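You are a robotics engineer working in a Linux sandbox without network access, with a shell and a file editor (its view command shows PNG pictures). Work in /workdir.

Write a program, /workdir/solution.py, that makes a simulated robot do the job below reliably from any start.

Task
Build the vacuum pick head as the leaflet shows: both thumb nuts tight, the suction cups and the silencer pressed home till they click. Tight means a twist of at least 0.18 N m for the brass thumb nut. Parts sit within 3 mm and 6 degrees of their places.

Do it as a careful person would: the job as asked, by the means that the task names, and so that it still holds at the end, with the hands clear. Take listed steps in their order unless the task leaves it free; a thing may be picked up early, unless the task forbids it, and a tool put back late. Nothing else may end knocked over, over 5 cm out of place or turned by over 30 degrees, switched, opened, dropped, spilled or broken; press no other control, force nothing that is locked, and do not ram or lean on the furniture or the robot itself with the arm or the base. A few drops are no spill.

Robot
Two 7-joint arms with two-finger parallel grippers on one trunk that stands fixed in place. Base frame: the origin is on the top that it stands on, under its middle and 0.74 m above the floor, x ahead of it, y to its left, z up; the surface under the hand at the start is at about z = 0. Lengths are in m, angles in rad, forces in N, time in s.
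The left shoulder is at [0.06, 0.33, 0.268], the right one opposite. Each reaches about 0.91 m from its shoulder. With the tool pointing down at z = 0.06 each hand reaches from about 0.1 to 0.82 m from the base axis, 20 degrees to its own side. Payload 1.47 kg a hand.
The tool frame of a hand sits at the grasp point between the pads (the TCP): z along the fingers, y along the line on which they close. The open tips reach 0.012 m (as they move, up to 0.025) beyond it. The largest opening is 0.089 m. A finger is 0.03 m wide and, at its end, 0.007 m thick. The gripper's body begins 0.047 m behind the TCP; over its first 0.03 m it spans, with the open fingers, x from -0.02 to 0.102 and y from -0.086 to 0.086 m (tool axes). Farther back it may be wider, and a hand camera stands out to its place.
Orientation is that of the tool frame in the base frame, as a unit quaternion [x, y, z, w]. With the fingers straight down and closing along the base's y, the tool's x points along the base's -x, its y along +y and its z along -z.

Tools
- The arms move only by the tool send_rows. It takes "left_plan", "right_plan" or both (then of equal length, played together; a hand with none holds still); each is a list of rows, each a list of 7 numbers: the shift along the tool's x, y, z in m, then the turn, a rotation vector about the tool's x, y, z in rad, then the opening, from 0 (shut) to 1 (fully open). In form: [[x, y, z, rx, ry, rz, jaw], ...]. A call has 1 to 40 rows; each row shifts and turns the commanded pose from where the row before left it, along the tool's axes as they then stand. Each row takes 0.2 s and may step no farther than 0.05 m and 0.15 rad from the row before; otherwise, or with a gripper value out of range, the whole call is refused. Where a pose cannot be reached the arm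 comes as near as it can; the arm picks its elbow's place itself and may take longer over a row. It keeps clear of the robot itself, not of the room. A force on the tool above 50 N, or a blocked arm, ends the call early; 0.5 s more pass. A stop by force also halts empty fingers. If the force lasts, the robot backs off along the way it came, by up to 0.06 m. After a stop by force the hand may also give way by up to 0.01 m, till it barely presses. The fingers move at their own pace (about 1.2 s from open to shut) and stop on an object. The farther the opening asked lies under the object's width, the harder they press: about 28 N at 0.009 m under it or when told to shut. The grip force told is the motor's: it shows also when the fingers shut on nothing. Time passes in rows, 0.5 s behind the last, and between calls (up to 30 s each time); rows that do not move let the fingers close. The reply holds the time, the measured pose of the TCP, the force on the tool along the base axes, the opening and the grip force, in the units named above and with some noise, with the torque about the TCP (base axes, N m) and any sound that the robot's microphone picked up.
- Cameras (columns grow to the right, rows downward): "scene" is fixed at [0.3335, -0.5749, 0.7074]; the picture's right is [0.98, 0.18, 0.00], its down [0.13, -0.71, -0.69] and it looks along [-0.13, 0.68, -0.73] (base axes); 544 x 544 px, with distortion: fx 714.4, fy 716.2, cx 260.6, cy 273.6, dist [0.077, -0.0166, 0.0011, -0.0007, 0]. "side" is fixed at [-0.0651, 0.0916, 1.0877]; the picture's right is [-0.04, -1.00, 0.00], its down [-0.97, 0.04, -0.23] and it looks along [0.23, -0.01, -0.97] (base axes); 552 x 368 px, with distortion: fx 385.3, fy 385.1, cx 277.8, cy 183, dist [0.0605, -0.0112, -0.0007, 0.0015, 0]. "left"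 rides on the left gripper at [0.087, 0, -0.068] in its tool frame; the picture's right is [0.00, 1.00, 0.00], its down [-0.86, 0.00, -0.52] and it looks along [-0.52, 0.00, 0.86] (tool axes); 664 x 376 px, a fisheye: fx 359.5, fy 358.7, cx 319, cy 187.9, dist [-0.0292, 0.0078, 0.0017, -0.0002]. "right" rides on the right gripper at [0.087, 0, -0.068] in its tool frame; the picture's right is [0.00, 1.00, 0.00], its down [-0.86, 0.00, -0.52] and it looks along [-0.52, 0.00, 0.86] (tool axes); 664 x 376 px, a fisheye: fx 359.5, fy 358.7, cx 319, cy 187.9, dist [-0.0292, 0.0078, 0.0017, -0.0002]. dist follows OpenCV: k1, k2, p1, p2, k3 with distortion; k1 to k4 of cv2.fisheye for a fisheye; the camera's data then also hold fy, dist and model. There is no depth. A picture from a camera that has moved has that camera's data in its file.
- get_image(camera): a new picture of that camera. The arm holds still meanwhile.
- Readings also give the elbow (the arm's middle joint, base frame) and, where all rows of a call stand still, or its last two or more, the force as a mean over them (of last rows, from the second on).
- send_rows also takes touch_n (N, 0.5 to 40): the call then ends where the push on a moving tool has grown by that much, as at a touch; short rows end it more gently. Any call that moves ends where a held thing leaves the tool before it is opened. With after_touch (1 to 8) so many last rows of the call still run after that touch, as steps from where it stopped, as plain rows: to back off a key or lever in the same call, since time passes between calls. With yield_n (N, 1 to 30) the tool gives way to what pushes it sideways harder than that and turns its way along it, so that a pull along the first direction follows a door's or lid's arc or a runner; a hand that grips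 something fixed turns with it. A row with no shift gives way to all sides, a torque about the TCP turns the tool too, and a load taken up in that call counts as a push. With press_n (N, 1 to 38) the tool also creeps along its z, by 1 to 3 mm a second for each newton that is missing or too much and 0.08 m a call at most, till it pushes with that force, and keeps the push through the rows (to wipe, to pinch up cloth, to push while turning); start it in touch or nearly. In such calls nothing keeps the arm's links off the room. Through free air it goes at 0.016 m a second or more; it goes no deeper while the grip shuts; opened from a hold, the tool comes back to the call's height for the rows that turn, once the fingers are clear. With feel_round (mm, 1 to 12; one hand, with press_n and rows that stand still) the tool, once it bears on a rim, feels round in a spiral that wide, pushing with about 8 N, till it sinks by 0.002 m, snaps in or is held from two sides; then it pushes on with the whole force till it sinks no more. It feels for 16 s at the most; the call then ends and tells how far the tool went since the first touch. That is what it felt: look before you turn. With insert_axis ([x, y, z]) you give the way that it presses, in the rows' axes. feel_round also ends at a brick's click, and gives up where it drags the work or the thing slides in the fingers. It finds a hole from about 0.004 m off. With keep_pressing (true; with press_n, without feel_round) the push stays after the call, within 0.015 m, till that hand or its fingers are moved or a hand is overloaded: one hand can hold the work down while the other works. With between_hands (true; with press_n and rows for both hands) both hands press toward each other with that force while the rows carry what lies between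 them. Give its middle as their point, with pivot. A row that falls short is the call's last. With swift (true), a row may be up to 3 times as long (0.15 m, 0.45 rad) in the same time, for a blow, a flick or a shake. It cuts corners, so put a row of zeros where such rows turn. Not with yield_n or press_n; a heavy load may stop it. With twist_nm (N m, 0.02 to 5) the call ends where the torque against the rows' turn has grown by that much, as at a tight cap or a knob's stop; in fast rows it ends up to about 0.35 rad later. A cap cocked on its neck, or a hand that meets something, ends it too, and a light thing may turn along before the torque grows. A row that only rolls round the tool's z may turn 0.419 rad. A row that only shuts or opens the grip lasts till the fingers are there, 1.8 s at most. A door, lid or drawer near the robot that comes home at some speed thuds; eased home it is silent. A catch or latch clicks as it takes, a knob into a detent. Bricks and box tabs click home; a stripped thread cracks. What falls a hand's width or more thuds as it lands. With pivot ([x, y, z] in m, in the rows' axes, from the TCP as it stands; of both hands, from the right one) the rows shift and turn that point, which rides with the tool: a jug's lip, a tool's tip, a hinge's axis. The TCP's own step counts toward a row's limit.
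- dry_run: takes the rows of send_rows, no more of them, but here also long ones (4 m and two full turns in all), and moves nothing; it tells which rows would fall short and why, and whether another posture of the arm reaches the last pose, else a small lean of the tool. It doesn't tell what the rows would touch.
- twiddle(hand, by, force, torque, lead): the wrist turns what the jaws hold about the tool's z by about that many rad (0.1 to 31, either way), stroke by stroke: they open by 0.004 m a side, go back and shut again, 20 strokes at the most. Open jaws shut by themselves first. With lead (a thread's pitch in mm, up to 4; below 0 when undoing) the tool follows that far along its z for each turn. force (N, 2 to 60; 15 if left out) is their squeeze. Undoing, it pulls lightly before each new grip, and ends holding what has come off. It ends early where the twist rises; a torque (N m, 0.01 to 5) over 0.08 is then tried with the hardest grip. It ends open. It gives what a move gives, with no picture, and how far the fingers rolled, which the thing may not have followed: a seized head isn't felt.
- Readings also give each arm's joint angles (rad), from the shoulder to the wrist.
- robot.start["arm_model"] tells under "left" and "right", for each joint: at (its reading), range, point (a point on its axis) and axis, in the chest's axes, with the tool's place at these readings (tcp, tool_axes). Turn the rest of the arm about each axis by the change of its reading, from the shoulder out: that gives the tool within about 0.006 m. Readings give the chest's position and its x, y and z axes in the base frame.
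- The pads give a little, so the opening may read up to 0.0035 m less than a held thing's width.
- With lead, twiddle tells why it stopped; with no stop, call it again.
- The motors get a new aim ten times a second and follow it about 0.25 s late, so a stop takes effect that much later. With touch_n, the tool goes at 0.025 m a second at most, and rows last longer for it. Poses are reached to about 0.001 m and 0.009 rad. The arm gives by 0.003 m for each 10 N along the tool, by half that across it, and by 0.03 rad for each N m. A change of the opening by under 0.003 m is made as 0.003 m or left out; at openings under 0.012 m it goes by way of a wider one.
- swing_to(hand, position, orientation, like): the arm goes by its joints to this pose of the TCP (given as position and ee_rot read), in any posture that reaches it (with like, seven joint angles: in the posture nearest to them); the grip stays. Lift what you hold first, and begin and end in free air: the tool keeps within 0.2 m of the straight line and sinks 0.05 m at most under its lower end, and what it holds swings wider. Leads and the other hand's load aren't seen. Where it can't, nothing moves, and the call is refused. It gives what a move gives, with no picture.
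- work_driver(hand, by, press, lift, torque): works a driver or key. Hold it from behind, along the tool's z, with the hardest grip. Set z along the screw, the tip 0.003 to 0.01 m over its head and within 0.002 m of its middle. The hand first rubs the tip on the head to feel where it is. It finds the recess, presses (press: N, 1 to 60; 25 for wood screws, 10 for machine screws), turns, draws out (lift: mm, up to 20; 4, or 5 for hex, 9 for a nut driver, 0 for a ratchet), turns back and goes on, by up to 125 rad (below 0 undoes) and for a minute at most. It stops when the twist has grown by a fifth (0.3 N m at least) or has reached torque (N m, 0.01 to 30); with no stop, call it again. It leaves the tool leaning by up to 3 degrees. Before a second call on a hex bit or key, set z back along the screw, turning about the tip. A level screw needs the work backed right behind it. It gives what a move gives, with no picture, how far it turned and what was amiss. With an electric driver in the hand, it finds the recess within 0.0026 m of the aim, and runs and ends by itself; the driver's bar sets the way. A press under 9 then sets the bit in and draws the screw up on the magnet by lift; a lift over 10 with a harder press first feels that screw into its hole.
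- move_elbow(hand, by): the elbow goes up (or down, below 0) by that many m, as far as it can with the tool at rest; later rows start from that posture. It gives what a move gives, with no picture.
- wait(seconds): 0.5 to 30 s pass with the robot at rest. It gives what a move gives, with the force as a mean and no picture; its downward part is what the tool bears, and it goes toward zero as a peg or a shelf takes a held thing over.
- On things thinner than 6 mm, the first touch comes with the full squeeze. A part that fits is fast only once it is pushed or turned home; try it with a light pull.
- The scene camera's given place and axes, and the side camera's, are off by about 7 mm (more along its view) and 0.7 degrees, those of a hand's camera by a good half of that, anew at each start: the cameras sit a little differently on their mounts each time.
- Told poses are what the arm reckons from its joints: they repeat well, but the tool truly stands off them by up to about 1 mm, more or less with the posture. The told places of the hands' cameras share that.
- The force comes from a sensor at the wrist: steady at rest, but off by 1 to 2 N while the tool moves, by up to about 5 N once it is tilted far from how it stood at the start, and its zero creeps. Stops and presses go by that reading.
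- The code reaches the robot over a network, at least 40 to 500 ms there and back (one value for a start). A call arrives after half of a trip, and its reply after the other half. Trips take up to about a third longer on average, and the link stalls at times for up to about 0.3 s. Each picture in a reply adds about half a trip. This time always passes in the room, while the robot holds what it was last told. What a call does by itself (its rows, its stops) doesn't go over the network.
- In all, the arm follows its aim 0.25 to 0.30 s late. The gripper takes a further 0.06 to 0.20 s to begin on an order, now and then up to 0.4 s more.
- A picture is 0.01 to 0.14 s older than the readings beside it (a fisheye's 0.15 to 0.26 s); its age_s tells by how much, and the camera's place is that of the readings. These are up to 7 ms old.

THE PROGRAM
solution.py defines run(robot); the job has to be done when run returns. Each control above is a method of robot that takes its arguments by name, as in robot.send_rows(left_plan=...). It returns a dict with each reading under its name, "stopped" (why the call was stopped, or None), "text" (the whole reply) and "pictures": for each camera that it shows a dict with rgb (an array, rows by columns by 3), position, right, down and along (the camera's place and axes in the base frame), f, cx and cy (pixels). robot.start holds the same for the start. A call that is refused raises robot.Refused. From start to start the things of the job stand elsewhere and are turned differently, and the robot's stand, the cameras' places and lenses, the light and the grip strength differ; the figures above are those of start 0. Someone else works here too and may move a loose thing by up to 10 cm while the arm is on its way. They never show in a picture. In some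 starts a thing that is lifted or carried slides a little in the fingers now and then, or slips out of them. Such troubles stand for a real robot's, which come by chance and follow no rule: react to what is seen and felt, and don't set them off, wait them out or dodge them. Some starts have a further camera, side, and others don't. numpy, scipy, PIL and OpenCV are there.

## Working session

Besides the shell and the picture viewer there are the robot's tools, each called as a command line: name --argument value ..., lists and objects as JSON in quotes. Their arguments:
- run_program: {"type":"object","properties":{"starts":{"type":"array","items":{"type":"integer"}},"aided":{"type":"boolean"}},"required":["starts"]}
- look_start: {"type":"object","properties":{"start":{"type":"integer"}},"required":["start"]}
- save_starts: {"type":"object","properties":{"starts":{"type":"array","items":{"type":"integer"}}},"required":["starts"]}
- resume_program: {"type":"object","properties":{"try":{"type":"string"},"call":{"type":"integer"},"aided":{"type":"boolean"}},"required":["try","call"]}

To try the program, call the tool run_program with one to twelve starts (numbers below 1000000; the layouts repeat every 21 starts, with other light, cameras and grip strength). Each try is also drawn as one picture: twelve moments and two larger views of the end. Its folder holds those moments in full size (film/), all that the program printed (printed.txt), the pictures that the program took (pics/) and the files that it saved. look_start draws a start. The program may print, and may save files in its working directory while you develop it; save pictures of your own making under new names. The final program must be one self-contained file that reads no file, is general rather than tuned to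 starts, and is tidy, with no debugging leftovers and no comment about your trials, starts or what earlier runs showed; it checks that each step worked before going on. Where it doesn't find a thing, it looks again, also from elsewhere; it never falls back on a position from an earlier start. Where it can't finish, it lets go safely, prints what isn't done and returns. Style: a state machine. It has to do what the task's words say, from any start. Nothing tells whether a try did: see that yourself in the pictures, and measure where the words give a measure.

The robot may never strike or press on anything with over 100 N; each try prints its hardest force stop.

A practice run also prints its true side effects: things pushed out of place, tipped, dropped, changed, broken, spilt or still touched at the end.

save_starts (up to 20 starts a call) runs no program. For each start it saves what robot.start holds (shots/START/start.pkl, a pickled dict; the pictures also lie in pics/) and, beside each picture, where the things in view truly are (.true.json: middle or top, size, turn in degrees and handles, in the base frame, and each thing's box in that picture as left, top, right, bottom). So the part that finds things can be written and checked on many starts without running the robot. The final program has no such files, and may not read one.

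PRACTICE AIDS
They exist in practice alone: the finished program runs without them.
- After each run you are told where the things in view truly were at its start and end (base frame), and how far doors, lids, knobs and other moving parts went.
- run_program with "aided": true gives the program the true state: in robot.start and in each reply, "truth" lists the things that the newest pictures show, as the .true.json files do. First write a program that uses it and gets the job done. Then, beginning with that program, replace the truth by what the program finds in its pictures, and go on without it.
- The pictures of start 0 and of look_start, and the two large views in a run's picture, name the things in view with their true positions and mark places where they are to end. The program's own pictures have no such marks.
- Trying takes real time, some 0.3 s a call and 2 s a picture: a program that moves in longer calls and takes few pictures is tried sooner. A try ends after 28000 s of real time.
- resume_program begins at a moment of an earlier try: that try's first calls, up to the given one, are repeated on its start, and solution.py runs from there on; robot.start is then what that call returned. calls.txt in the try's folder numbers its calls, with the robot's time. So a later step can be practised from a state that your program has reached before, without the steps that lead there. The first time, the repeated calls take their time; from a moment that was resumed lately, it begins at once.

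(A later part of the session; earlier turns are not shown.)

```bash
cd /workdir && ls && wc -l dev/*.py
```

```text
build.sh
dev
dev_bak_0400
pics
runs
shots
solution.py
start0
tmp
   229 dev/a_head.py
   279 dev/b_things.py
   565 dev/c_sight.py
   504 dev/d_plan.py
    34 dev/e1.py
    12 dev/e2.py
    38 dev/e3.py
    39 dev/e4.py
   122 dev/e5.py
   130 dev/e_arms.py
   365 dev/f_job.py
    13 dev/x_lift.py
    35 dev/x_survey.py
    69 dev/xlib.py
    59 dev/z_log.py
  2493 total
```

```bash
cd /workdir && cat dev/a_head.py dev/b_things.py
```

```text
import copy
import enum
import functools
import heapq
import itertools
from dataclasses import dataclass, field, replace

import cv2
import numpy as np
from scipy import ndimage
from scipy.spatial import ConvexHull, cKDTree
from scipy.spatial.transform import Rotation

HANDS = ("left", "right")
SIDE = {"left": -1.0, "right": 1.0}
OTHER = {"left": "right", "right": "left"}
UP = np.array([0.0, 0.0, 1.0])
rad = np.radians


class Trouble(Exception):
    """A step did not work; the state machine looks again and tries anew."""


# ---------------------------------------------------------------- geometry

def unit(v):
    return v / np.maximum(np.linalg.norm(v, axis=-1, keepdims=True), 1e-12)


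def dot(a, b):
    return np.sum(a * b, axis=-1)


def wrap(angle):
    return (angle + np.pi) % (2 * np.pi) - np.pi


def pose(shift=(0, 0, 0), turn=(0, 0, 0)):
    """4 x 4 pose (or a stack of them) from a shift and a rotation vector."""
    shift, turn = np.broadcast_arrays(np.asarray(shift, float), np.asarray(turn, float))
    out = np.zeros(shift.shape[:-1] + (4, 4))
    turns = Rotation.from_rotvec(turn.reshape(-1, 3).copy()).as_matrix()
    out[..., :3, :3] = turns.reshape(shift.shape[:-1] + (3, 3))
    out[..., :3, 3] = shift
    out[..., 3, 3] = 1
    return out


def about(axis, angle):
    """Pose (or a stack) that turns about the x, y or z axis: 0, 1 or 2."""
    return pose(turn=np.asarray(angle, float)[..., None] * np.eye(3)[axis])


def inverse(frame):
    return np.linalg.inv(frame)


def carry(frame, points):
    """Points given in a frame (or a stack of frames), in its parent frame."""
    points = np.asarray(points, float)
    if points.ndim == 1:
        return frame[..., :3, :3] @ points + frame[..., :3, 3]
    return points @ np.swapaxes(frame[..., :3, :3], -1, -2) + frame[..., None, :3, 3]


def shifted(frame, by):
    out = np.array(frame)
    out[..., :3, 3] += by
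    return out


def distance(one, other):
    return np.linalg.norm(one[:3, 3] - other[:3, 3])


def turn_of(frame):
    return Rotation.from_matrix(frame[..., :3, :3]).as_rotvec()


def yaw_of(frame):
    return np.arctan2(frame[..., 1, 0], frame[..., 0, 0])


def lean_of(frame):
    """Angle between a tool's z and straight down."""
    return np.arccos(np.clip(-frame[..., 2, 2], -1, 1))


def flat(x, y, yaw=0.0, z=0.0):
    return pose((x, y, z), (0, 0, yaw))


POINTING_DOWN = about(0, np.pi)


def tool_at(point, yaw, lean=0.0):
    """Tool pose with its x toward yaw; a positive lean tips its z that way too."""
    return shifted(about(2, yaw) @ POINTING_DOWN @ about(1, lean), point)


# -------------------------------------------------------------------- arms
# The left arm mirrors the right one. Links are given for the folded right arm.

SHOULDER = np.array([0.06, -0.33, 0.268])
JOINT_POINTS = np.array([[0, 0, 0], [0, 0, 0], [0, 0, .293], [.0525, 0, .293],
                         [.13, 0, -.0495], [.13, 0, -.0495], [.206, 0, -.1465]])
JOINT_AXES = np.array([[0, 0, 1], [0, 1, 0], [0, 0, 1], [0, 1, 0],
                       [0, 0, -1], [0, 1, 0], [0, 0, -1]], float)
JOINT_ZERO = np.array([0, 0, 0, np.pi, 0, 0, 0])
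FOLDED_TOOL = pose((.206, 0, -.2965)) @ POINTING_DOWN
WRIST_BACK, WRIST_OUT = 0.247, 0.076
UPPER_ARM, FOREARM = np.hypot(.0525, .293), np.hypot(.0775, .3425)
UPPER_BEND, FORE_BEND = np.arctan2(.0525, .293), np.arctan2(.0775, .3425)
LINKS = [(0, (0, 0, -.25), (0, 0, -.1), .048), (1, (0, 0, -.1), (0, 0, 0), .048),
         (1, (0, 0, 0), (0, .07, 0), .048), (2, (0, .08, 0), (0, .08, .118), .046),
         (2, (0, .08, .118), (0, 0, .118), .046), (2, (0, 0, .118), (0, 0, .2), .044),
         (3, (0, 0, .2), (.0525, 0, .293), .044), (4, (.0525, -.07, .293), (.13, -.07, .213), .042),
         (4, (.13, -.07, .213), (.13, 0, .15), .042), (5, (.13, 0, .15), (.13, .05, -.0495), .042),
         (6, (.13, 0, -.0495), (.206, 0, -.0495), .042), (6, (.206, 0, -.0495), (.206, 0, -.14), .041)]


def beads(start, end, radius, gap=0.03):
    """A capsule as a row of spheres (x, y, z, radius)."""
    count = int(np.ceil(np.linalg.norm(np.subtract(end, start)) / gap)) + 1
    return np.c_[np.linspace(start, end, count), np.full(count, radius)]


LINK_BEADS = [np.vstack([beads(a, b, r) for n, a, b, r in LINKS if n == link]) for link in range(7)]
BEAD_LINK = np.concatenate([np.full(len(b), n) for n, b in enumerate(LINK_BEADS)])


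def base_of(hand):
    return SHOULDER[:2] * [1, SIDE[hand]]


def mirrored(hand, tool):
    flip = np.array([1, SIDE[hand], 1, 1])
    return tool * flip * flip[:, None]


def link_frames(joints):
    """Poses of the right arm's links at these joint angles (one set or a stack)."""
    joints = np.asarray(joints, float) - JOINT_ZERO
    frames = [np.broadcast_to(pose(SHOULDER), joints.shape[:-1] + (4, 4))]
    for n, point in enumerate(JOINT_POINTS):
        frames.append(frames[-1] @ pose(point, joints[..., n, None] * JOINT_AXES[n]) @ pose(-point))
    return frames


def arm_at(hand, joints):
    """The tool's pose, and spheres that cover the arm's links."""
    frames = link_frames(joints)
    spheres = np.concatenate([place_beads(f, b) for f, b in zip(frames, LINK_BEADS)], axis=-2)
    return mirrored(hand, frames[7] @ FOLDED_TOOL), spheres * [1, SIDE[hand], 1, 1]


def place_beads(frame, spheres):
    centres = carry(frame, spheres[:, :3])
    return np.concatenate([centres, np.broadcast_to(spheres[:, 3:], centres.shape[:-1] + (1,))], -1)


def posture(hand, tool):
    """Elbow-up joint angles for tool poses, and how far (rad) they stay from the joints' ends."""
    tool = mirrored(hand, tool)
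    along = tool[..., :3, 2]
    head = tool[..., :3, 3] - WRIST_BACK * along - SHOULDER
    forearm = unit(head * [1, 1, 0]) - 0.5 * UP
    outward = np.zeros_like(head)
    for _ in range(14):
        aim = unit(forearm - dot(forearm, along)[..., None] * along)
        outward = unit(0.4 * outward + 0.6 * aim)
        wrist = head - WRIST_OUT * outward
        heading = unit(wrist * [1, 1, 0])
        reach = np.linalg.norm(wrist, axis=-1)
        at_shoulder = np.arccos(np.clip(
            (UPPER_ARM ** 2 + reach ** 2 - FOREARM ** 2) / (2 * UPPER_ARM * reach), -1, 1))
        at_elbow = np.arccos(np.clip(
            (UPPER_ARM ** 2 + FOREARM ** 2 - reach ** 2) / (2 * UPPER_ARM * FOREARM), -1, 1))
        q2 = np.arccos(wrist[..., 2] / reach) - at_shoulder - UPPER_BEND
        q4 = np.pi - at_elbow + UPPER_BEND + FORE_BEND
        forearm = np.sin(q2 + q4)[..., None] * heading + np.cos(q2 + q4)[..., None] * UP
    across, hinge = np.cross(UP, heading), np.cross(outward, along)
    q1 = np.arctan2(heading[..., 1], heading[..., 0])
    q5 = np.arctan2(dot(np.cross(across, hinge), forearm), dot(across, hinge))
    q6 = np.arccos(np.clip(dot(forearm, along), -1, 1))
    q7 = np.arctan2(dot(np.cross(outward, tool[..., :3, 0]), along), dot(outward, tool[..., :3, 0]))
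    room = np.min([2.6 - abs(q1), q2 + 1.9, 3.14 - q4, q4 - 0.75, 2.2 - abs(q5), q6 - 0.2,
                   3.0 - q6, 2.95 - abs(q7), 0.4 - 4 * np.linalg.norm(aim - outward, axis=-1)], axis=0)
    return np.stack([q1, q2, 0 * q1, q4, q5, q6, q7], -1), room


def around_base(hand, radius, heading, height, lean=0.0):
    """Tool pose at a heading from the arm's base (positive: inward), the camera on its far side."""
    point = SHOULDER * [1, 1, 0] + [radius * np.cos(heading), radius * np.sin(heading), height]
    return mirrored(hand, tool_at(point, heading, lean))


# -------------------------------------------------------------------- hand

WIDEST, HALF_FINGER = 0.0888, 0.015
BODY_BEADS = np.vstack([
    beads((0, -.016, -.095), (0, .016, -.095), .038), beads((0, -.008, -.13), (0, .008, -.13), .04),
    beads((0, -.035, -.07), (0, .035, -.07), .02), beads((.035, 0, -.13), (.08, 0, -.08), .012, .015),
    [[.088, 0, -.07, .023], [-.044, 0, -.11, .023]]])
POST_BEADS = np.vstack([[[0, 0, .01, .047], [0, 0, .04, .045]],
                        beads((-.08, 0, .1), (.045, 0, .1), .024, .015),
                        beads((-.02, 0, .1), (-.15, 0, .7), .022, .025)])


def tip(opening):
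    """How far the finger tips stand beyond the TCP."""
    return np.sqrt(0.055 ** 2 - (opening / 2 - 0.009) ** 2) - 0.0309


def finger_beads(opening):
    """Spheres that cover both fingers, in the tool's frame."""
    finger = [(x, .0035, -back, .0035) for x in np.linspace(-.0115, .0115, 5) for back in (.0035, .009, .015)]
    finger += [(x, .006, -back, .006) for x in (-.009, 0, .009) for back in (.024, .033, .042)]
    finger += [(-.005, .013, -.05, .012), (.005, .013, -.05, .012), (0, .022, -.067, .02)]
    finger = np.array(finger) + [0, opening / 2, tip(opening), 0]
    return np.vstack([finger, finger * [1, -1, 1, 1]])


def base_beads(hand):
    """Spheres that cover the flange and the plugs at an arm's foot."""
    turns = np.linspace(0, 2 * np.pi, 24, endpoint=False)
    flange = np.c_[.053 * np.cos(turns), .053 * np.sin(turns), 0 * turns + .004, 0 * turns + .011]
    return np.vstack([flange, beads((-.05, 0, .03), (-.085, 0, .03), .025, .02)]) + [*base_of(hand), 0, 0]


# ------------------------------------------------------------------ things
# A thing's frame lies in the middle of its underside, with x along its length.

STUDS, MIDDLE, PORT = (-0.1215, 0.0725), -0.0245, 0.1215
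BARBS = (-0.05, -0.025, 0.0, 0.025, 0.05)


def block(x, y, half_x, half_y, low, high, corner=0.0):
    """A box with round corners: its pose, and its half sizes with the corners' radius."""
    return pose((x, y, (low + high) / 2)), (half_x, half_y, (high - low) / 2, corner)


def pillar(x, radius, low, high):
    return block(x, 0, radius, radius, low, high, radius)


def circle(x, radius, z, count=24):
    turns = (np.arange(count) + 0.5) * 2 * np.pi / count
    return np.c_[x + radius * np.sin(turns), radius * np.cos(turns), np.full(count, z)]


def lathe(x, profile):
    """Points on a turned shape, from pairs of height and radius."""
    return np.vstack([circle(x, radius, z) for z, radius in profile])


@dataclass
class Rim:
    """Edges across which a colour's channel falls; where a side shows, they lie lower by sink."""
    colour: str
    points: np.ndarray
    along: np.ndarray
    outward: np.ndarray
    sink: float = 0.0
    side: float = 0.0  # 1 if it shows only from above, -1 if only from below


def border(colour, frame, half_x, half_y, hole=False, sink=0.0):
    """The rim of a rectangle that lies in a frame's xy plane."""
    rows = []
    for axis, length, offset in ((0, half_x, half_y), (1, half_y, half_x)):
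        along, outward = np.eye(3)[axis], np.eye(3)[1 - axis]
        steps = np.linspace(-1, 1, int(np.clip(length / 0.004, 5, 26))) * (length - 0.002)
        rows += [(step * along + side * offset * outward, along, side * outward)
                 for side in (1, -1) for step in steps]
    points, along, outward = np.swapaxes(rows, 0, 1) @ frame[:3, :3].T
    return Rim(colour, points + frame[:3, 3], along, -outward if hole else outward, sink)


def bore(colour, x, radius, z, side=1):
    outward = circle(0, 1.0, 0.0, 12)
    return Rim(colour, outward * radius + [x, 0, z], np.cross(UP, outward), -outward, side=side)


def patches(colour, *boxes):
    """Rectangles (x, y, half sizes) of one colour with bare table round them, as seen from above."""
    return [(paint, x, y, half_x + grow, half_y + grow)
            for paint, grow in (("table", 0.013), (None, 0.004), (colour, -0.001))
            for x, y, half_x, half_y in boxes]


@dataclass(eq=False)
class Kind:
    name: str
    colour: str
    solids: list
    rims: list = ()     # edges to match in pictures
    knobs: list = ()    # colours and point clouds whose outlines are matched
    face: list = ()     # coloured rectangles to search for; round parts have none
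    waist: float = 0.0  # height on which the pads are centred
    levels: list = ()   # heights to which the finger tips may come down, the best first

    def __post_init__(self):
        self.round = not self.face
        for frame, size in self.solids[:1]:
            self.half_length, self.width, self.top = size[0], 2 * size[1], frame[2, 3] + size[2]


def lifted(z, x=0.0):
    return pose((x, 0, z))


MANIFOLD = Kind(
    "manifold", "dark",
    [block(0, 0, .137, .024, 0, .024)] + [pillar(x, .004, .024, .048) for x in STUDS],
    rims=[border("dark", lifted(.024), .1372, .024, sink=.024), bore("blue", PORT, .004, .024)],
    knobs=[("blue", circle(PORT, .0072, .024))],
    face=patches("dark", (0, 0, .137, .024)) + [("blue", PORT, 0, .005, .005)], waist=.016, levels=[.006])
BARE_POCKET = Kind("pocket", "dark", [], rims=[border("pale", lifted(.024, MIDDLE), .062, .012, hole=True)])
BARE_STUDS = Kind("studs", "pale", [],
                  knobs=[("pale", lathe(x, [(.036, .0038), (.047, .0038), (.048, .003)])) for x in STUDS])
FILTER = Kind(
    "filter", "pale", [block(0, 0, .061, .011, 0, .013)],
    rims=[border("pale", lifted(.0125), .0607, .0107)],
    face=patches("pale", (0, 0, .061, .011)), waist=.011, levels=[.0065])
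GASKET = Kind(
    "gasket", "red", [block(0, 0, .113, .024, 0, .004)],
    rims=[border("pale", lifted(.004), .113, .024), border("pale", lifted(.004), .064, .0125, hole=True),
          bore("pale", -.097, .0045, .004), bore("pale", .097, .0045, .004)],
    face=patches("red", (0, 0, .113, .024)) + [(None, 0, 0, .066, .015)], waist=.003, levels=[-.001])
PLATE = Kind(
    "cup plate", "pale", [block(0, 0, .113, .024, 0, .008)] + [pillar(x, .005, .008, .02) for x in BARBS],
    rims=[border("pale", lifted(.008), .113, .024),
          bore("pale", -.097, .0045, .008), bore("pale", .097, .0045, .008)],
    knobs=[("gold", np.vstack([circle(0, .006, z, 6)[:, [1, 0, 2]] + [x, 0, 0] for z in (.008, .012)]
                              + [circle(x, .0023, .02, 12)])) for x in BARBS],
    face=patches("pale", (0, 0, .113, .024)) + [("gold", x, 0, .004, .004) for x in BARBS],
    waist=.006, levels=[.001])
NUT = Kind(
    "thumb nut", "gold", [pillar(0, .014, 0, .016)],
    rims=[bore("pale", 0, .004, .016), bore("pale", 0, .004, 0, side=-1)],
    knobs=[("gold", lathe(0, [(.005, .0138), (.016, .0138)]))], waist=.012, levels=[.003, .008])
CUP = Kind(
    "suction cup", "blue", [pillar(0, .0075, 0, .025)],
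    knobs=[("blue", lathe(0, [(0, .0067), (.0137, .0075), (.025, .0075)]))],
    waist=.019, levels=[.006, .012, .017])
SILENCER = Kind(
    "silencer", "gold", [pillar(0, .0076, .008, .039), pillar(0, .004, 0, .008)],
    knobs=[("gold", lathe(0, [(.0125, .0074), (.038, .0074), (.039, .0064)]))],
    waist=.03, levels=[.017, .026])
BOARD = Kind(
    "peg board", "pale", [block(0, 0, .135, .025, 0, .016), block(0, 0, .11, .002, .016, .021)],
    rims=[border("pale", lifted(.016), .135, .025)], face=patches("pale", (0, 0, .135, .025)))
REST = Kind(
    "plate rest", "pale",
    [block(x, 0, .005, .08, 0, .014) for x in (-.078, .078)] + [block(0, 0, .073, .007, 0, .006)],
    rims=[border("pale", lifted(.014, x), .005, .08) for x in (-.078, .078)]
    + [border("pale", lifted(.006), .073, .007)],
    face=patches("pale", (-.078, 0, .005, .08), (.078, 0, .005, .08), (0, 0, .073, .007)))
SHEET = pose((0, -.018, .133), (rad(59.5), 0, 0))
EASEL = Kind(
    "leaflet", "pale", [block(0, 0, .21, .0965, 0, .004), (SHEET @ lifted(-.05), (.21, .154, .05, 0))],
    rims=[border("pale", SHEET, .21, .153)],
    face=[("table", 0, -.1, .235, .025), (None, 0, 0, .214, .1), ("pale", 0, -.07, .21, .025)])
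WALL = Kind("wall", "pale", [block(0, 0, .01, 1.5, 0, .38)])
COLUMN = Kind("arm's base", "pale", [pillar(0, .077, .037, .095), pillar(0, .066, .095, .17)])
FLAT_KINDS = (EASEL, GASKET, MANIFOLD, PLATE, BOARD, FILTER, REST)
PARTS = (MANIFOLD, FILTER, GASKET, PLATE, NUT, CUP, SILENCER)


@dataclass(eq=False)
class Seat:
    """A part's place along the manifold, and the heights of its underside on the way there."""
    name: str
    kind: Kind
    x: float
    entry: float  # where it meets the manifold if it is off centre
    sunk: float   # how deep the hand brings it before it is let go, pressed or turned
    home: float

    @property
    def place(self):
        return lifted(self.home, self.x)


SEATS = ([Seat("filter in its pocket", FILTER, MIDDLE, .024, .0175, .0145),
          Seat("gasket over the studs", GASKET, MIDDLE, .048, .024, .024),
          Seat("cup plate over the studs", PLATE, MIDDLE, .048, .028, .028)]
         + [Seat(f"thumb nut {n + 1} tight", NUT, x, .048, .0434, .036) for n, x in enumerate(STUDS)]
         + [Seat(f"suction cup {n + 1} clicked home", CUP, MIDDLE + x, .048, .0402, .0402)
            for n, x in enumerate(BARBS)]
         + [Seat("silencer clicked home", SILENCER, PORT, .024, .017, .016)])


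@dataclass(eq=False)
class Thing:
    kind: Kind
    frame: np.ndarray
    seen_from: float = 1.0                       # distance of the best look at it
    fresh: bool = False                          # whether the newest picture placed it
    fitted: dict = field(default_factory=dict)   # seats that are taken, with the height of each part

    def members(self):
        """Its own kind and those of the parts on it, each with its place in the thing's frame."""
        return [(self.kind, np.eye(4))] + [(seat.kind, lifted(z, seat.x)) for seat, z in self.fitted.items()]

    def features(self):
        """The members whose edges show in pictures."""
        kinds = {seat.kind for seat in self.fitted}
        bare = [kind for kind, cover in ((BARE_POCKET, FILTER), (BARE_STUDS, GASKET))
                if self.kind is MANIFOLD and cover not in kinds]
        own, *parts = self.members()
        return ([own] + [(kind, np.eye(4)) for kind in bare]
                + [(kind, place) for kind, place in parts if PLATE not in kinds or kind not in (FILTER, GASKET)])

    def placed(self):
        return [(kind, self.frame @ place) for kind, place in self.members()]

    @property
    def middle(self):
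        return carry(self.frame, (0, 0, self.kind.top / 2))

    def beads(self):
        """Spheres along its solids' edges, in its own frame."""
        out = []
        for kind, place in self.members():
            for frame, (half_x, half_y, half_z, corner) in kind.solids:
                radius = min(half_y, half_z)
                counts = np.ceil((np.array([half_x, half_y, half_z]) - radius) / max(radius, 0.006)) + 1
                spans = [np.linspace(radius - half, half - radius, int(min(count, 12)))
                         for half, count in zip((half_x, half_y, half_z), counts)]
                points = np.array(list(itertools.product(*spans)))
                points = points[np.hypot(*points[:, :2].T) <= (corner or 1)]
                out.append(np.c_[carry(place @ frame, points), np.full(len(points), radius)])
        return np.vstack(out)


def resting(kind, quarters):
    """A part's frame over the point below its middle, tipped by so many quarter turns."""
    tipped = about(1, quarters * np.pi / 2)
    return lifted(np.abs(tipped[2, :3]) @ (kind.width, 0, kind.top) / 2) @ tipped @ lifted(-kind.top / 2)


def attitude(thing):
    """Whether it stands (0), lies (1) or stands on its head (2)."""
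    return int(round(np.arccos(np.clip(thing.frame[2, 2], -1, 1)) / (np.pi / 2)))


def aslant(thing):
    """Whether a flat thing leans on something with one of its long edges."""
    return not thing.kind.round and abs(thing.frame[2, 1]) > 0.14


def stance(thing):
    """The frame below its middle over which the fingers come down."""
    if aslant(thing):
        roll = np.arctan2(thing.frame[2, 1], thing.frame[2, 2])
        return shifted(thing.frame @ about(0, -roll), -thing.kind.width / 2 * abs(np.sin(roll)) * UP)
    return thing.frame @ inverse(resting(thing.kind, attitude(thing)))


class Solids:
    """The bodies of some things, for distances and lines of sight."""
    FACES = unit(np.array([[1, 0, 0], [0, 1, 0], [0, 0, 1], [1, 1, 0], [1, -1, 0]], float))

    def __init__(self, members):
        self.solids = [(inverse(frame @ place), np.array(size))
                       for kind, frame in members for place, size in kind.solids]

    @classmethod
    def of(cls, things):
        return cls([member for thing in things for member in thing.placed()])

    def __add__(self, other):
        both = Solids([])
        both.solids = self.solids + other.solids
        return both

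    def distance(self, points, enough=0.08):
        """Distance of points from the nearest body, negative inside, and at most enough."""
        spread = points.reshape(-1, 3)
        out = np.full(len(spread), enough)
        for into, size in self.solids:
            centre = -into[:3, :3].T @ into[:3, 3]
            span = np.abs(into[:3, :3].T) @ size[:3] + enough
            near = np.flatnonzero(np.abs(spread[:, 1] - centre[1]) < span[1])
            near = near[np.all(np.abs(spread[near] - centre) < span, axis=1)]
            x, y, z = (np.abs(carry(into, spread[near])) - size[:3] + size[3] * np.array([1, 1, 0])).T
            side = np.hypot(np.maximum(x, 0), np.maximum(y, 0)) + np.minimum(np.maximum(x, y), 0) - size[3]
            gap = np.hypot(np.maximum(side, 0), np.maximum(z, 0)) + np.minimum(np.maximum(side, z), 0)
            out[near] = np.minimum(out[near], gap)
        return out.reshape(points.shape[:-1])

    def depth(self, eye, rays):
        """How far rays from an eye run till they meet a body."""
        spread = rays.reshape(-1, 3)
        out = np.full(len(spread), np.inf)
        for into, size in self.solids:
            start = carry(into, eye)
            near = np.flatnonzero((spread @ (start @ into[:3, :3])) ** 2 > start @ start - size[:3] @ size[:3])
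            if len(near):
                half = np.r_[size[:3], [(size[0] + size[1] - 2 * size[3]) / np.sqrt(2) + size[3]] * 2]
                start, slope = self.FACES @ start, spread[near] @ (self.FACES @ into[:3, :3]).T + 1e-9
                one, other = (-half - start) / slope, (half - start) / slope
                enter, leave = np.minimum(one, other).max(-1), np.maximum(one, other).min(-1)
                out[near] = np.minimum(out[near], np.where((enter < leave) & (enter > 0), enter, np.inf))
        return out.reshape(rays.shape[:-1])
```

```bash
cd /workdir && cat dev/f_job.py
```

```text
# ----------------------------------------------------------------- the job

SURVEY_STOPS = [(64, 0.014), (11, 0.03), (-42, 0.06), (-95, WIDEST)]  # headings, and openings for calibrating
LEAD, TIGHT = 0.00125, 0.3  # of the studs' thread, and the twist given to the nuts
PUSH = {CUP: 24, SILENCER: 26}
WEIGHT = {MANIFOLD: 6.6, PLATE: 2.4}
MOST_TROUBLES, MOST_STEPS = 14, 160  # for each seat


class State(enum.Enum):
    SURVEY = enum.auto()    # look over the whole table and calibrate the hand cameras
    CHOOSE = enum.auto()    # decide on the next errand
    SEARCH = enum.auto()    # look elsewhere for a part that is missing
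    APPROACH = enum.auto()  # hover over the errand's part and look at it
    GRASP = enum.auto()
    CARRY = enum.auto()     # bring the part over its target and look at both
    SET_DOWN = enum.auto()
    INSERT = enum.auto()
    PRESS = enum.auto()
    SCREW = enum.auto()
    RELEASE = enum.auto()   # let go, back off and see whether the part stays
    RECOVER = enum.auto()
    FINISH = enum.auto()
    END = enum.auto()


class Job:
    """The state machine. One arm works at a time; the other one is parked."""

    def __init__(self, robot):
        self.arms = {hand: Arm(robot, hand) for hand in HANDS}
        self.arm = self.arms["right"]
        self.world = self.planner = self.errand = self.view = None
        self.todo = list(SEATS)
        self.holding = self.retaken = False
        self.way_out = []  # poses that lead the hand from its work back into free air
        self.leads = {}    # for each missing kind, the places that have yet to be looked at
        self.troubles = self.steps = self.tries = 0

    def run(self):
        state = State.SURVEY
        while state is not State.END:
            self.steps += 1
            if self.troubles > MOST_TROUBLES or self.steps > MOST_STEPS:
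                state = State.FINISH
            try:
                state = getattr(self, state.name.lower())()
            except Exception as trouble:
                print(f"{state.name}: {trouble}")
                self.troubles += 1
                state = State.END if state is State.FINISH else State.RECOVER
        print("Not done: " + ", ".join(seat.name for seat in self.todo) if self.todo else "The pick head is built.")

    # What the states share.

    @property
    def manifold(self):
        return next(iter(self.world.of_kind(MANIFOLD)), None)

    def snapshot(self, arm):
        """A picture with the pose, the opening and the parts of the robot that go with it."""
        picture, other = arm.picture(), self.arms[OTHER[arm.hand]]
        own = arm_at(arm.hand, arm.joints)[1][BEAD_LINK < 3]
        return picture, arm.tool, arm.opening, np.vstack([FIXED_BEADS, arm_beads(other.hand, other.joints), own])

    def look(self):
        arm, errand = self.arm, self.errand
        self.view = View(*self.snapshot(arm), arm.mount, arm.tint)
        if self.holding:
            errand.thing.frame = arm.tool @ errand.hold
            found = fit_held(self.view, errand.thing)
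            if found.quality > 0.5 and distance(found.frame, errand.thing.frame) > 0.0018 * errand.thing.kind.round:
                errand.thing.frame, errand.hold = found.frame, inverse(arm.tool) @ found.frame
        self.world.look(self.view, [errand.thing] if self.holding else [])

    def travel(self, hand, tool, goal=None):
        """Bring a hand to a pose; if it doesn't get there, the goal that this was for takes the blame."""
        if hand != self.arm.hand:
            self.travel(self.arm.hand, parked(self.arm.hand))
            self.arm = self.planner.arm = self.arms[hand]
        load = place_beads(self.errand.hold, self.errand.thing.beads()) if self.holding else NO_LOAD
        try:
            self.arm.travel(self.planner.space(hand, self.world.things), tool, load)
        except Trouble as trouble:
            self.check_grip()
            self.blame(tool if goal is None else goal, trouble)
        self.check_grip()

    def descend(self, way, goal):
        """Go down to a goal by some poses, if the arm can; the same poses will lead it out again."""
        if not self.arm.reaches([*way, goal]):
            self.blame(goal, "the arm cannot go all the way down")
        self.way_out = way[::-1]
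        self.arm.move(*way)

    def back_off(self):
        way, self.way_out = [tool for tool in self.way_out if tool[2, 3] > self.arm.aim[2, 3] + 0.001], []
        if way:
            self.arm.move(*way)

    def blame(self, tool, why):
        """Give up on a tool pose, so that the planner prefers others."""
        self.planner.failures.append((self.arm.hand, tool))
        raise Trouble(why)

    def check_grip(self):
        if self.holding and not self.arm.grips(self.errand.thing.kind):
            raise Trouble(f"the {self.errand.thing.kind.name} is not in the fingers")

    def short_of(self, height):
        """How far the held part's underside is above a height."""
        return self.arm.tool[2, 3] - self.errand.place[2, 3] + self.errand.seat.home - height

    def tick_off(self, seat):
        self.todo.remove(seat)
        self.troubles = self.steps = 0
        self.planner.failures.clear()

    def lacking(self):
        """The kinds of which fewer are known than the job still needs, the most urgent first."""
        fitted = self.manifold.fitted if self.manifold else {}
        needed = [MANIFOLD] + [seat.kind for seat in self.todo if seat not in fitted]
        return [kind for kind in dict.fromkeys(needed) if len(self.world.of_kind(kind)) < needed.count(kind)]

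    # The states. Each returns the next one.

    def survey(self):
        for arm in self.arms.values():
            arm.move(shifted(arm.aim, max(HIGH - arm.aim[2, 3], 0.001) * UP))
        self.arm, other = sorted(self.arms.values(), key=lambda arm: arm.joints[0])
        views = []
        for arm, idle, stops in ((other, self.arm, SURVEY_STOPS), (self.arm, other, SURVEY_STOPS[::-1])):
            idle.travel(Space(idle.hand, [], arm.joints), parked(idle.hand))
            shots = []
            for heading, opening in stops:
                tool = around_base(arm.hand, 0.33, rad(heading + 7 * self.troubles), HIGH, rad(12))
                arm.travel(Space(arm.hand, [], idle.joints), tool)
                arm.grip(opening)
                shots.append(self.snapshot(arm))
            arm.tint = table_colour([shot[0] for shot in shots])
            seen = [View(*shot, MOUNT, arm.tint) for shot in shots]
            arm.mount = calibrate(seen)
            for view in seen:
                view.aim(arm.mount)
            views += seen
        self.world = World(views)
        self.planner = Planner(self.world, self.arm)
        return State.CHOOSE

    def choose(self):
        if not self.todo:
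            return State.FINISH
        self.leads = {kind: self.leads.get(kind) for kind in self.lacking()}
        if any(leads != [] for leads in self.leads.values()):
            return State.SEARCH
        seat, manifold = self.todo[0], self.manifold
        if not manifold or not (seat in manifold.fitted or self.world.of_kind(seat.kind)):
            print(f"No {seat.kind.name if manifold else MANIFOLD.name} is to be found.")
            return State.FINISH
        self.planner.daring = min(0.0005 * self.troubles, 0.004)
        self.errand = self.planner.bedding(manifold, self.todo) or self.planner.toward(seat, manifold)
        hover = withdrawn(self.errand.pick)
        if not (self.view and self.errand.hand == self.arm.hand and alike(hover, self.view.tool)):
            return State.APPROACH
        if not self.errand.thing.fresh:
            if self.errand.thing in self.world.of_kind(NUT, CUP, SILENCER) and self.troubles % 2:
                self.world.lose(self.errand.thing)
            self.blame(self.errand.pick, f"the {self.errand.thing.kind.name} does not show clearly")
        return State.GRASP

    def search(self):
        kind = next(kind for kind, leads in self.leads.items() if leads != [])
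        leads = self.leads[kind] = self.leads[kind] or self.planner.leads(kind)
        while leads:
            point, far = leads[0]
            vantage = self.planner.vantage(point, far)
            leads[:] = [(other, span) for other, span in leads if span != far or np.linalg.norm(other - point) > 0.05]
            if vantage:
                self.travel(*vantage)
                self.arm.grip(WIDEST)
                self.look()
                points = np.array([point] + [other for other, _ in leads])
                shown = self.view.shows(points, Solids.of(self.world.of_kind(*FLAT_KINDS)))[1:]
                leads[:] = [(other, span) for (other, span), seen in zip(leads, shown)
                            if not seen or np.linalg.norm(other - self.view.eye) > span + 0.16]
                break
        return State.CHOOSE

    def approach(self):
        self.travel(self.errand.hand, withdrawn(self.errand.pick), self.errand.pick)
        self.arm.grip(self.errand.opening)
        self.look()
        return State.CHOOSE

    def grasp(self):
        arm, errand = self.arm, self.errand
        pick, kind = errand.pick, errand.thing.kind
        arm.grip(errand.opening)
        self.descend([withdrawn(pick), withdrawn(pick, 0), withdrawn(pick, 0, BACK / 2)], pick)
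        if arm.feel(pick, 4) and distance(arm.tool, pick) > 0.002:
            self.blame(pick, f"the fingers met something above the {kind.name}")
        arm.grip(0)
        if not arm.grips(kind):
            self.blame(pick, f"the fingers shut on {arm.opening:.4f} m instead of the {kind.name}")
        errand.hold = shifted(errand.hold, carry(inverse(arm.tool), pick[:3, 3]) * [1, 0, 1])
        self.holding, self.retaken = True, errand.thing not in self.world.things
        self.tries, arm.clicked = 0, False
        if self.retaken:
            height = self.manifold.fitted.pop(errand.seat)
            errand.target = shifted(arm.aim @ errand.hold, (errand.seat.home - height) * UP)
            return State.INSERT
        self.world.things.remove(errand.thing)
        clear = shifted(pick, escape(errand.thing))
        self.way_out = [withdrawn(pick, SKIM, 0), withdrawn(clear, SKIM, 0)] if distance(pick, clear) else []
        self.way_out += [withdrawn(clear, RISE if pick[2, 3] > 0.05 else LIFT, 0), withdrawn(clear)]
        self.back_off()
        self.check_grip()
        return State.CARRY

    def carry(self):
        self.tries, self.retaken = self.tries + 1, False
        if self.tries > 4 and self.errand.seat:
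            self.errand = self.planner.renewed(replace(self.errand, seat=None, target=None), self.manifold)
        planned = self.errand.place
        self.travel(self.errand.hand, self.planner.lookout(self.errand), planned)
        self.look()
        self.errand = errand = self.planner.renewed(self.errand, self.manifold)
        if not alike(errand.place, planned):
            return State.CARRY
        if errand.seat and not self.manifold.fresh:
            self.blame(planned, "the manifold does not show clearly")
        return State.INSERT if errand.seat else State.SET_DOWN

    def set_down(self):
        arm, place = self.arm, self.errand.place
        self.descend([withdrawn(place), withdrawn(place, LIFT, 0)], place)
        self.check_grip()
        if arm.feel(shifted(place, -0.003 * UP), 3, 0.003) and arm.tool[2, 3] > place[2, 3] + 0.002:
            arm.bear(3 + WEIGHT.get(self.errand.thing.kind, 0), leash=arm.tool[2, 3] - place[2, 3])
        if arm.tool[2, 3] > place[2, 3] + 0.008:
            self.errand.target = None
            self.blame(place, f"the {self.errand.thing.kind.name} met something above the table")
        return State.RELEASE

    def insert(self):
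        arm, seat, place = self.arm, self.errand.seat, self.errand.place
        sunk = shifted(place, (seat.sunk - seat.home) * UP)
        if not self.retaken:
            entry = withdrawn(place, seat.entry - seat.home + 0.007, 0)
            self.descend([withdrawn(place), withdrawn(place, RISE, 0), entry], sunk)
        self.way_out = [withdrawn(place, RISE, 0), withdrawn(place)]
        self.check_grip()
        if self.short_of(seat.sunk) > 0:
            arm.feel(shifted(sunk, -0.002 * UP), 3, 0.002)
        if self.short_of(seat.sunk) > 0.002:
            arm.bear(8)
            if self.short_of(seat.sunk) > 0.003:
                arm.feel_round(PUSH.get(seat.kind, 8))
            arm.bear(0)
        self.check_grip()
        if self.short_of(seat.sunk) < 0.003:
            return State.SCREW if seat.kind is NUT else State.PRESS if seat.kind in PUSH else State.RELEASE
        if self.short_of(seat.entry) > -0.003:
            self.tries += 1
            self.blame(place, f"the {seat.kind.name} does not find its way in")
        return State.RELEASE

    def press(self):
        arm, seat = self.arm, self.errand.seat
        for more in (0, 9):
            if not arm.clicked:
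                arm.bear(PUSH[seat.kind] + more)
        arm.bear(0)
        if self.retaken and not arm.clicked:
            if not arm.bear(-4, leash=0.003):
                self.blame(self.errand.place, f"the {seat.kind.name} does not click and comes off")
            arm.bear(0)
        if arm.clicked or self.retaken:
            self.tick_off(seat)
        return State.RELEASE

    def screw(self):
        arm, errand, seat = self.arm, self.errand, self.errand.seat
        first, last = self.planner.stroke(arm, errand.opening)
        free_turn = 2 * np.pi * self.short_of(seat.home) / LEAD
        lowest, turned = errand.place[2, 3], 0.0
        self.holding, self.way_out = False, [withdrawn(errand.place)]
        self.manifold.fitted[seat] = seat.sunk
        while turned < free_turn + 20:
            start, angle = arm.wrist, last - arm.wrist
            lead = np.clip(2 * np.pi * (arm.aim[2, 3] - lowest) / max(angle, 0.1), 0, LEAD)
            stopped = angle > 0.1 and arm.roll(angle, 0.4 if turned + angle < free_turn - 3 else 0.2, lead, twist_nm=0.12)
            turned += arm.wrist - start
            for _ in range(10 * stopped):
                if arm.torque[2] > TIGHT or arm.wrist > last + 0.1:
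                    break
                arm.roll(0.05, 0.025)
            self.manifold.fitted[seat] = max(seat.home, seat.sunk - LEAD * turned / (2 * np.pi))
            if stopped and arm.torque[2] > 0.8 * TIGHT:
                self.tick_off(seat)
                return State.RELEASE
            arm.grip(NUT.width + 0.009)
            arm.roll(first - arm.wrist, 0.41)
            arm.grip(0)
            if not arm.grips(NUT):
                break
        raise Trouble("the thumb nut does not draw tight")

    def release(self):
        arm, errand, manifold = self.arm, self.errand, self.manifold
        thing, seat = errand.thing, errand.seat
        self.holding, self.way_out = False, [withdrawn(arm.aim, 0), withdrawn(arm.aim)]
        if seat:
            stuck = seat in self.todo and self.short_of(seat.sunk) > 0.003
            manifold.fitted[seat], manifold.seen_from = seat.home + stuck * self.short_of(seat.home), 1.0
        else:
            thing.frame = stance(replace(thing, frame=errand.target)) if aslant(thing) else errand.target
            self.world.things.append(thing)
        arm.grip(errand.opening)
        self.back_off()
        self.look()
        if seat in self.todo:
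            self.world.check_seat(self.view, manifold, seat)
            if seat.kind.round or abs(manifold.fitted.get(seat, 1) - seat.home) > 0.003:
                raise Trouble(f"the {seat.kind.name} is not home")
            manifold.fitted[seat] = seat.home
            self.tick_off(seat)
        return State.CHOOSE

    def recover(self):
        arm = self.arm
        arm.call("wait", seconds=0.5)
        if not self.planner:
            return State.SURVEY
        if self.holding and not arm.grips(self.errand.thing.kind):
            self.holding = False
            self.errand.thing.frame = arm.tool @ self.errand.hold
            self.world.lose(self.errand.thing)
        if not self.holding and arm.width == 0:
            arm.grip(max(self.errand.opening, arm.opening + 0.007))
        self.back_off()
        if self.holding:
            self.errand = self.planner.renewed(self.errand, self.manifold)
            return State.CARRY
        self.look()
        return State.CHOOSE

    def finish(self):
        arm = self.arm
        if self.holding:
            start = arm.aim
            arm.feel(shifted(start, -min(start[2, 3], 0.15) * UP), 3)
            self.holding, self.way_out = False, [withdrawn(arm.aim, 0), withdrawn(arm.aim)]
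        if arm.width == 0:
            arm.grip(arm.opening + 0.01)
        self.back_off()
        if self.planner:
            self.travel(arm.hand, parked(arm.hand))
        return State.END


def run(robot):
    Job(robot).run()
```

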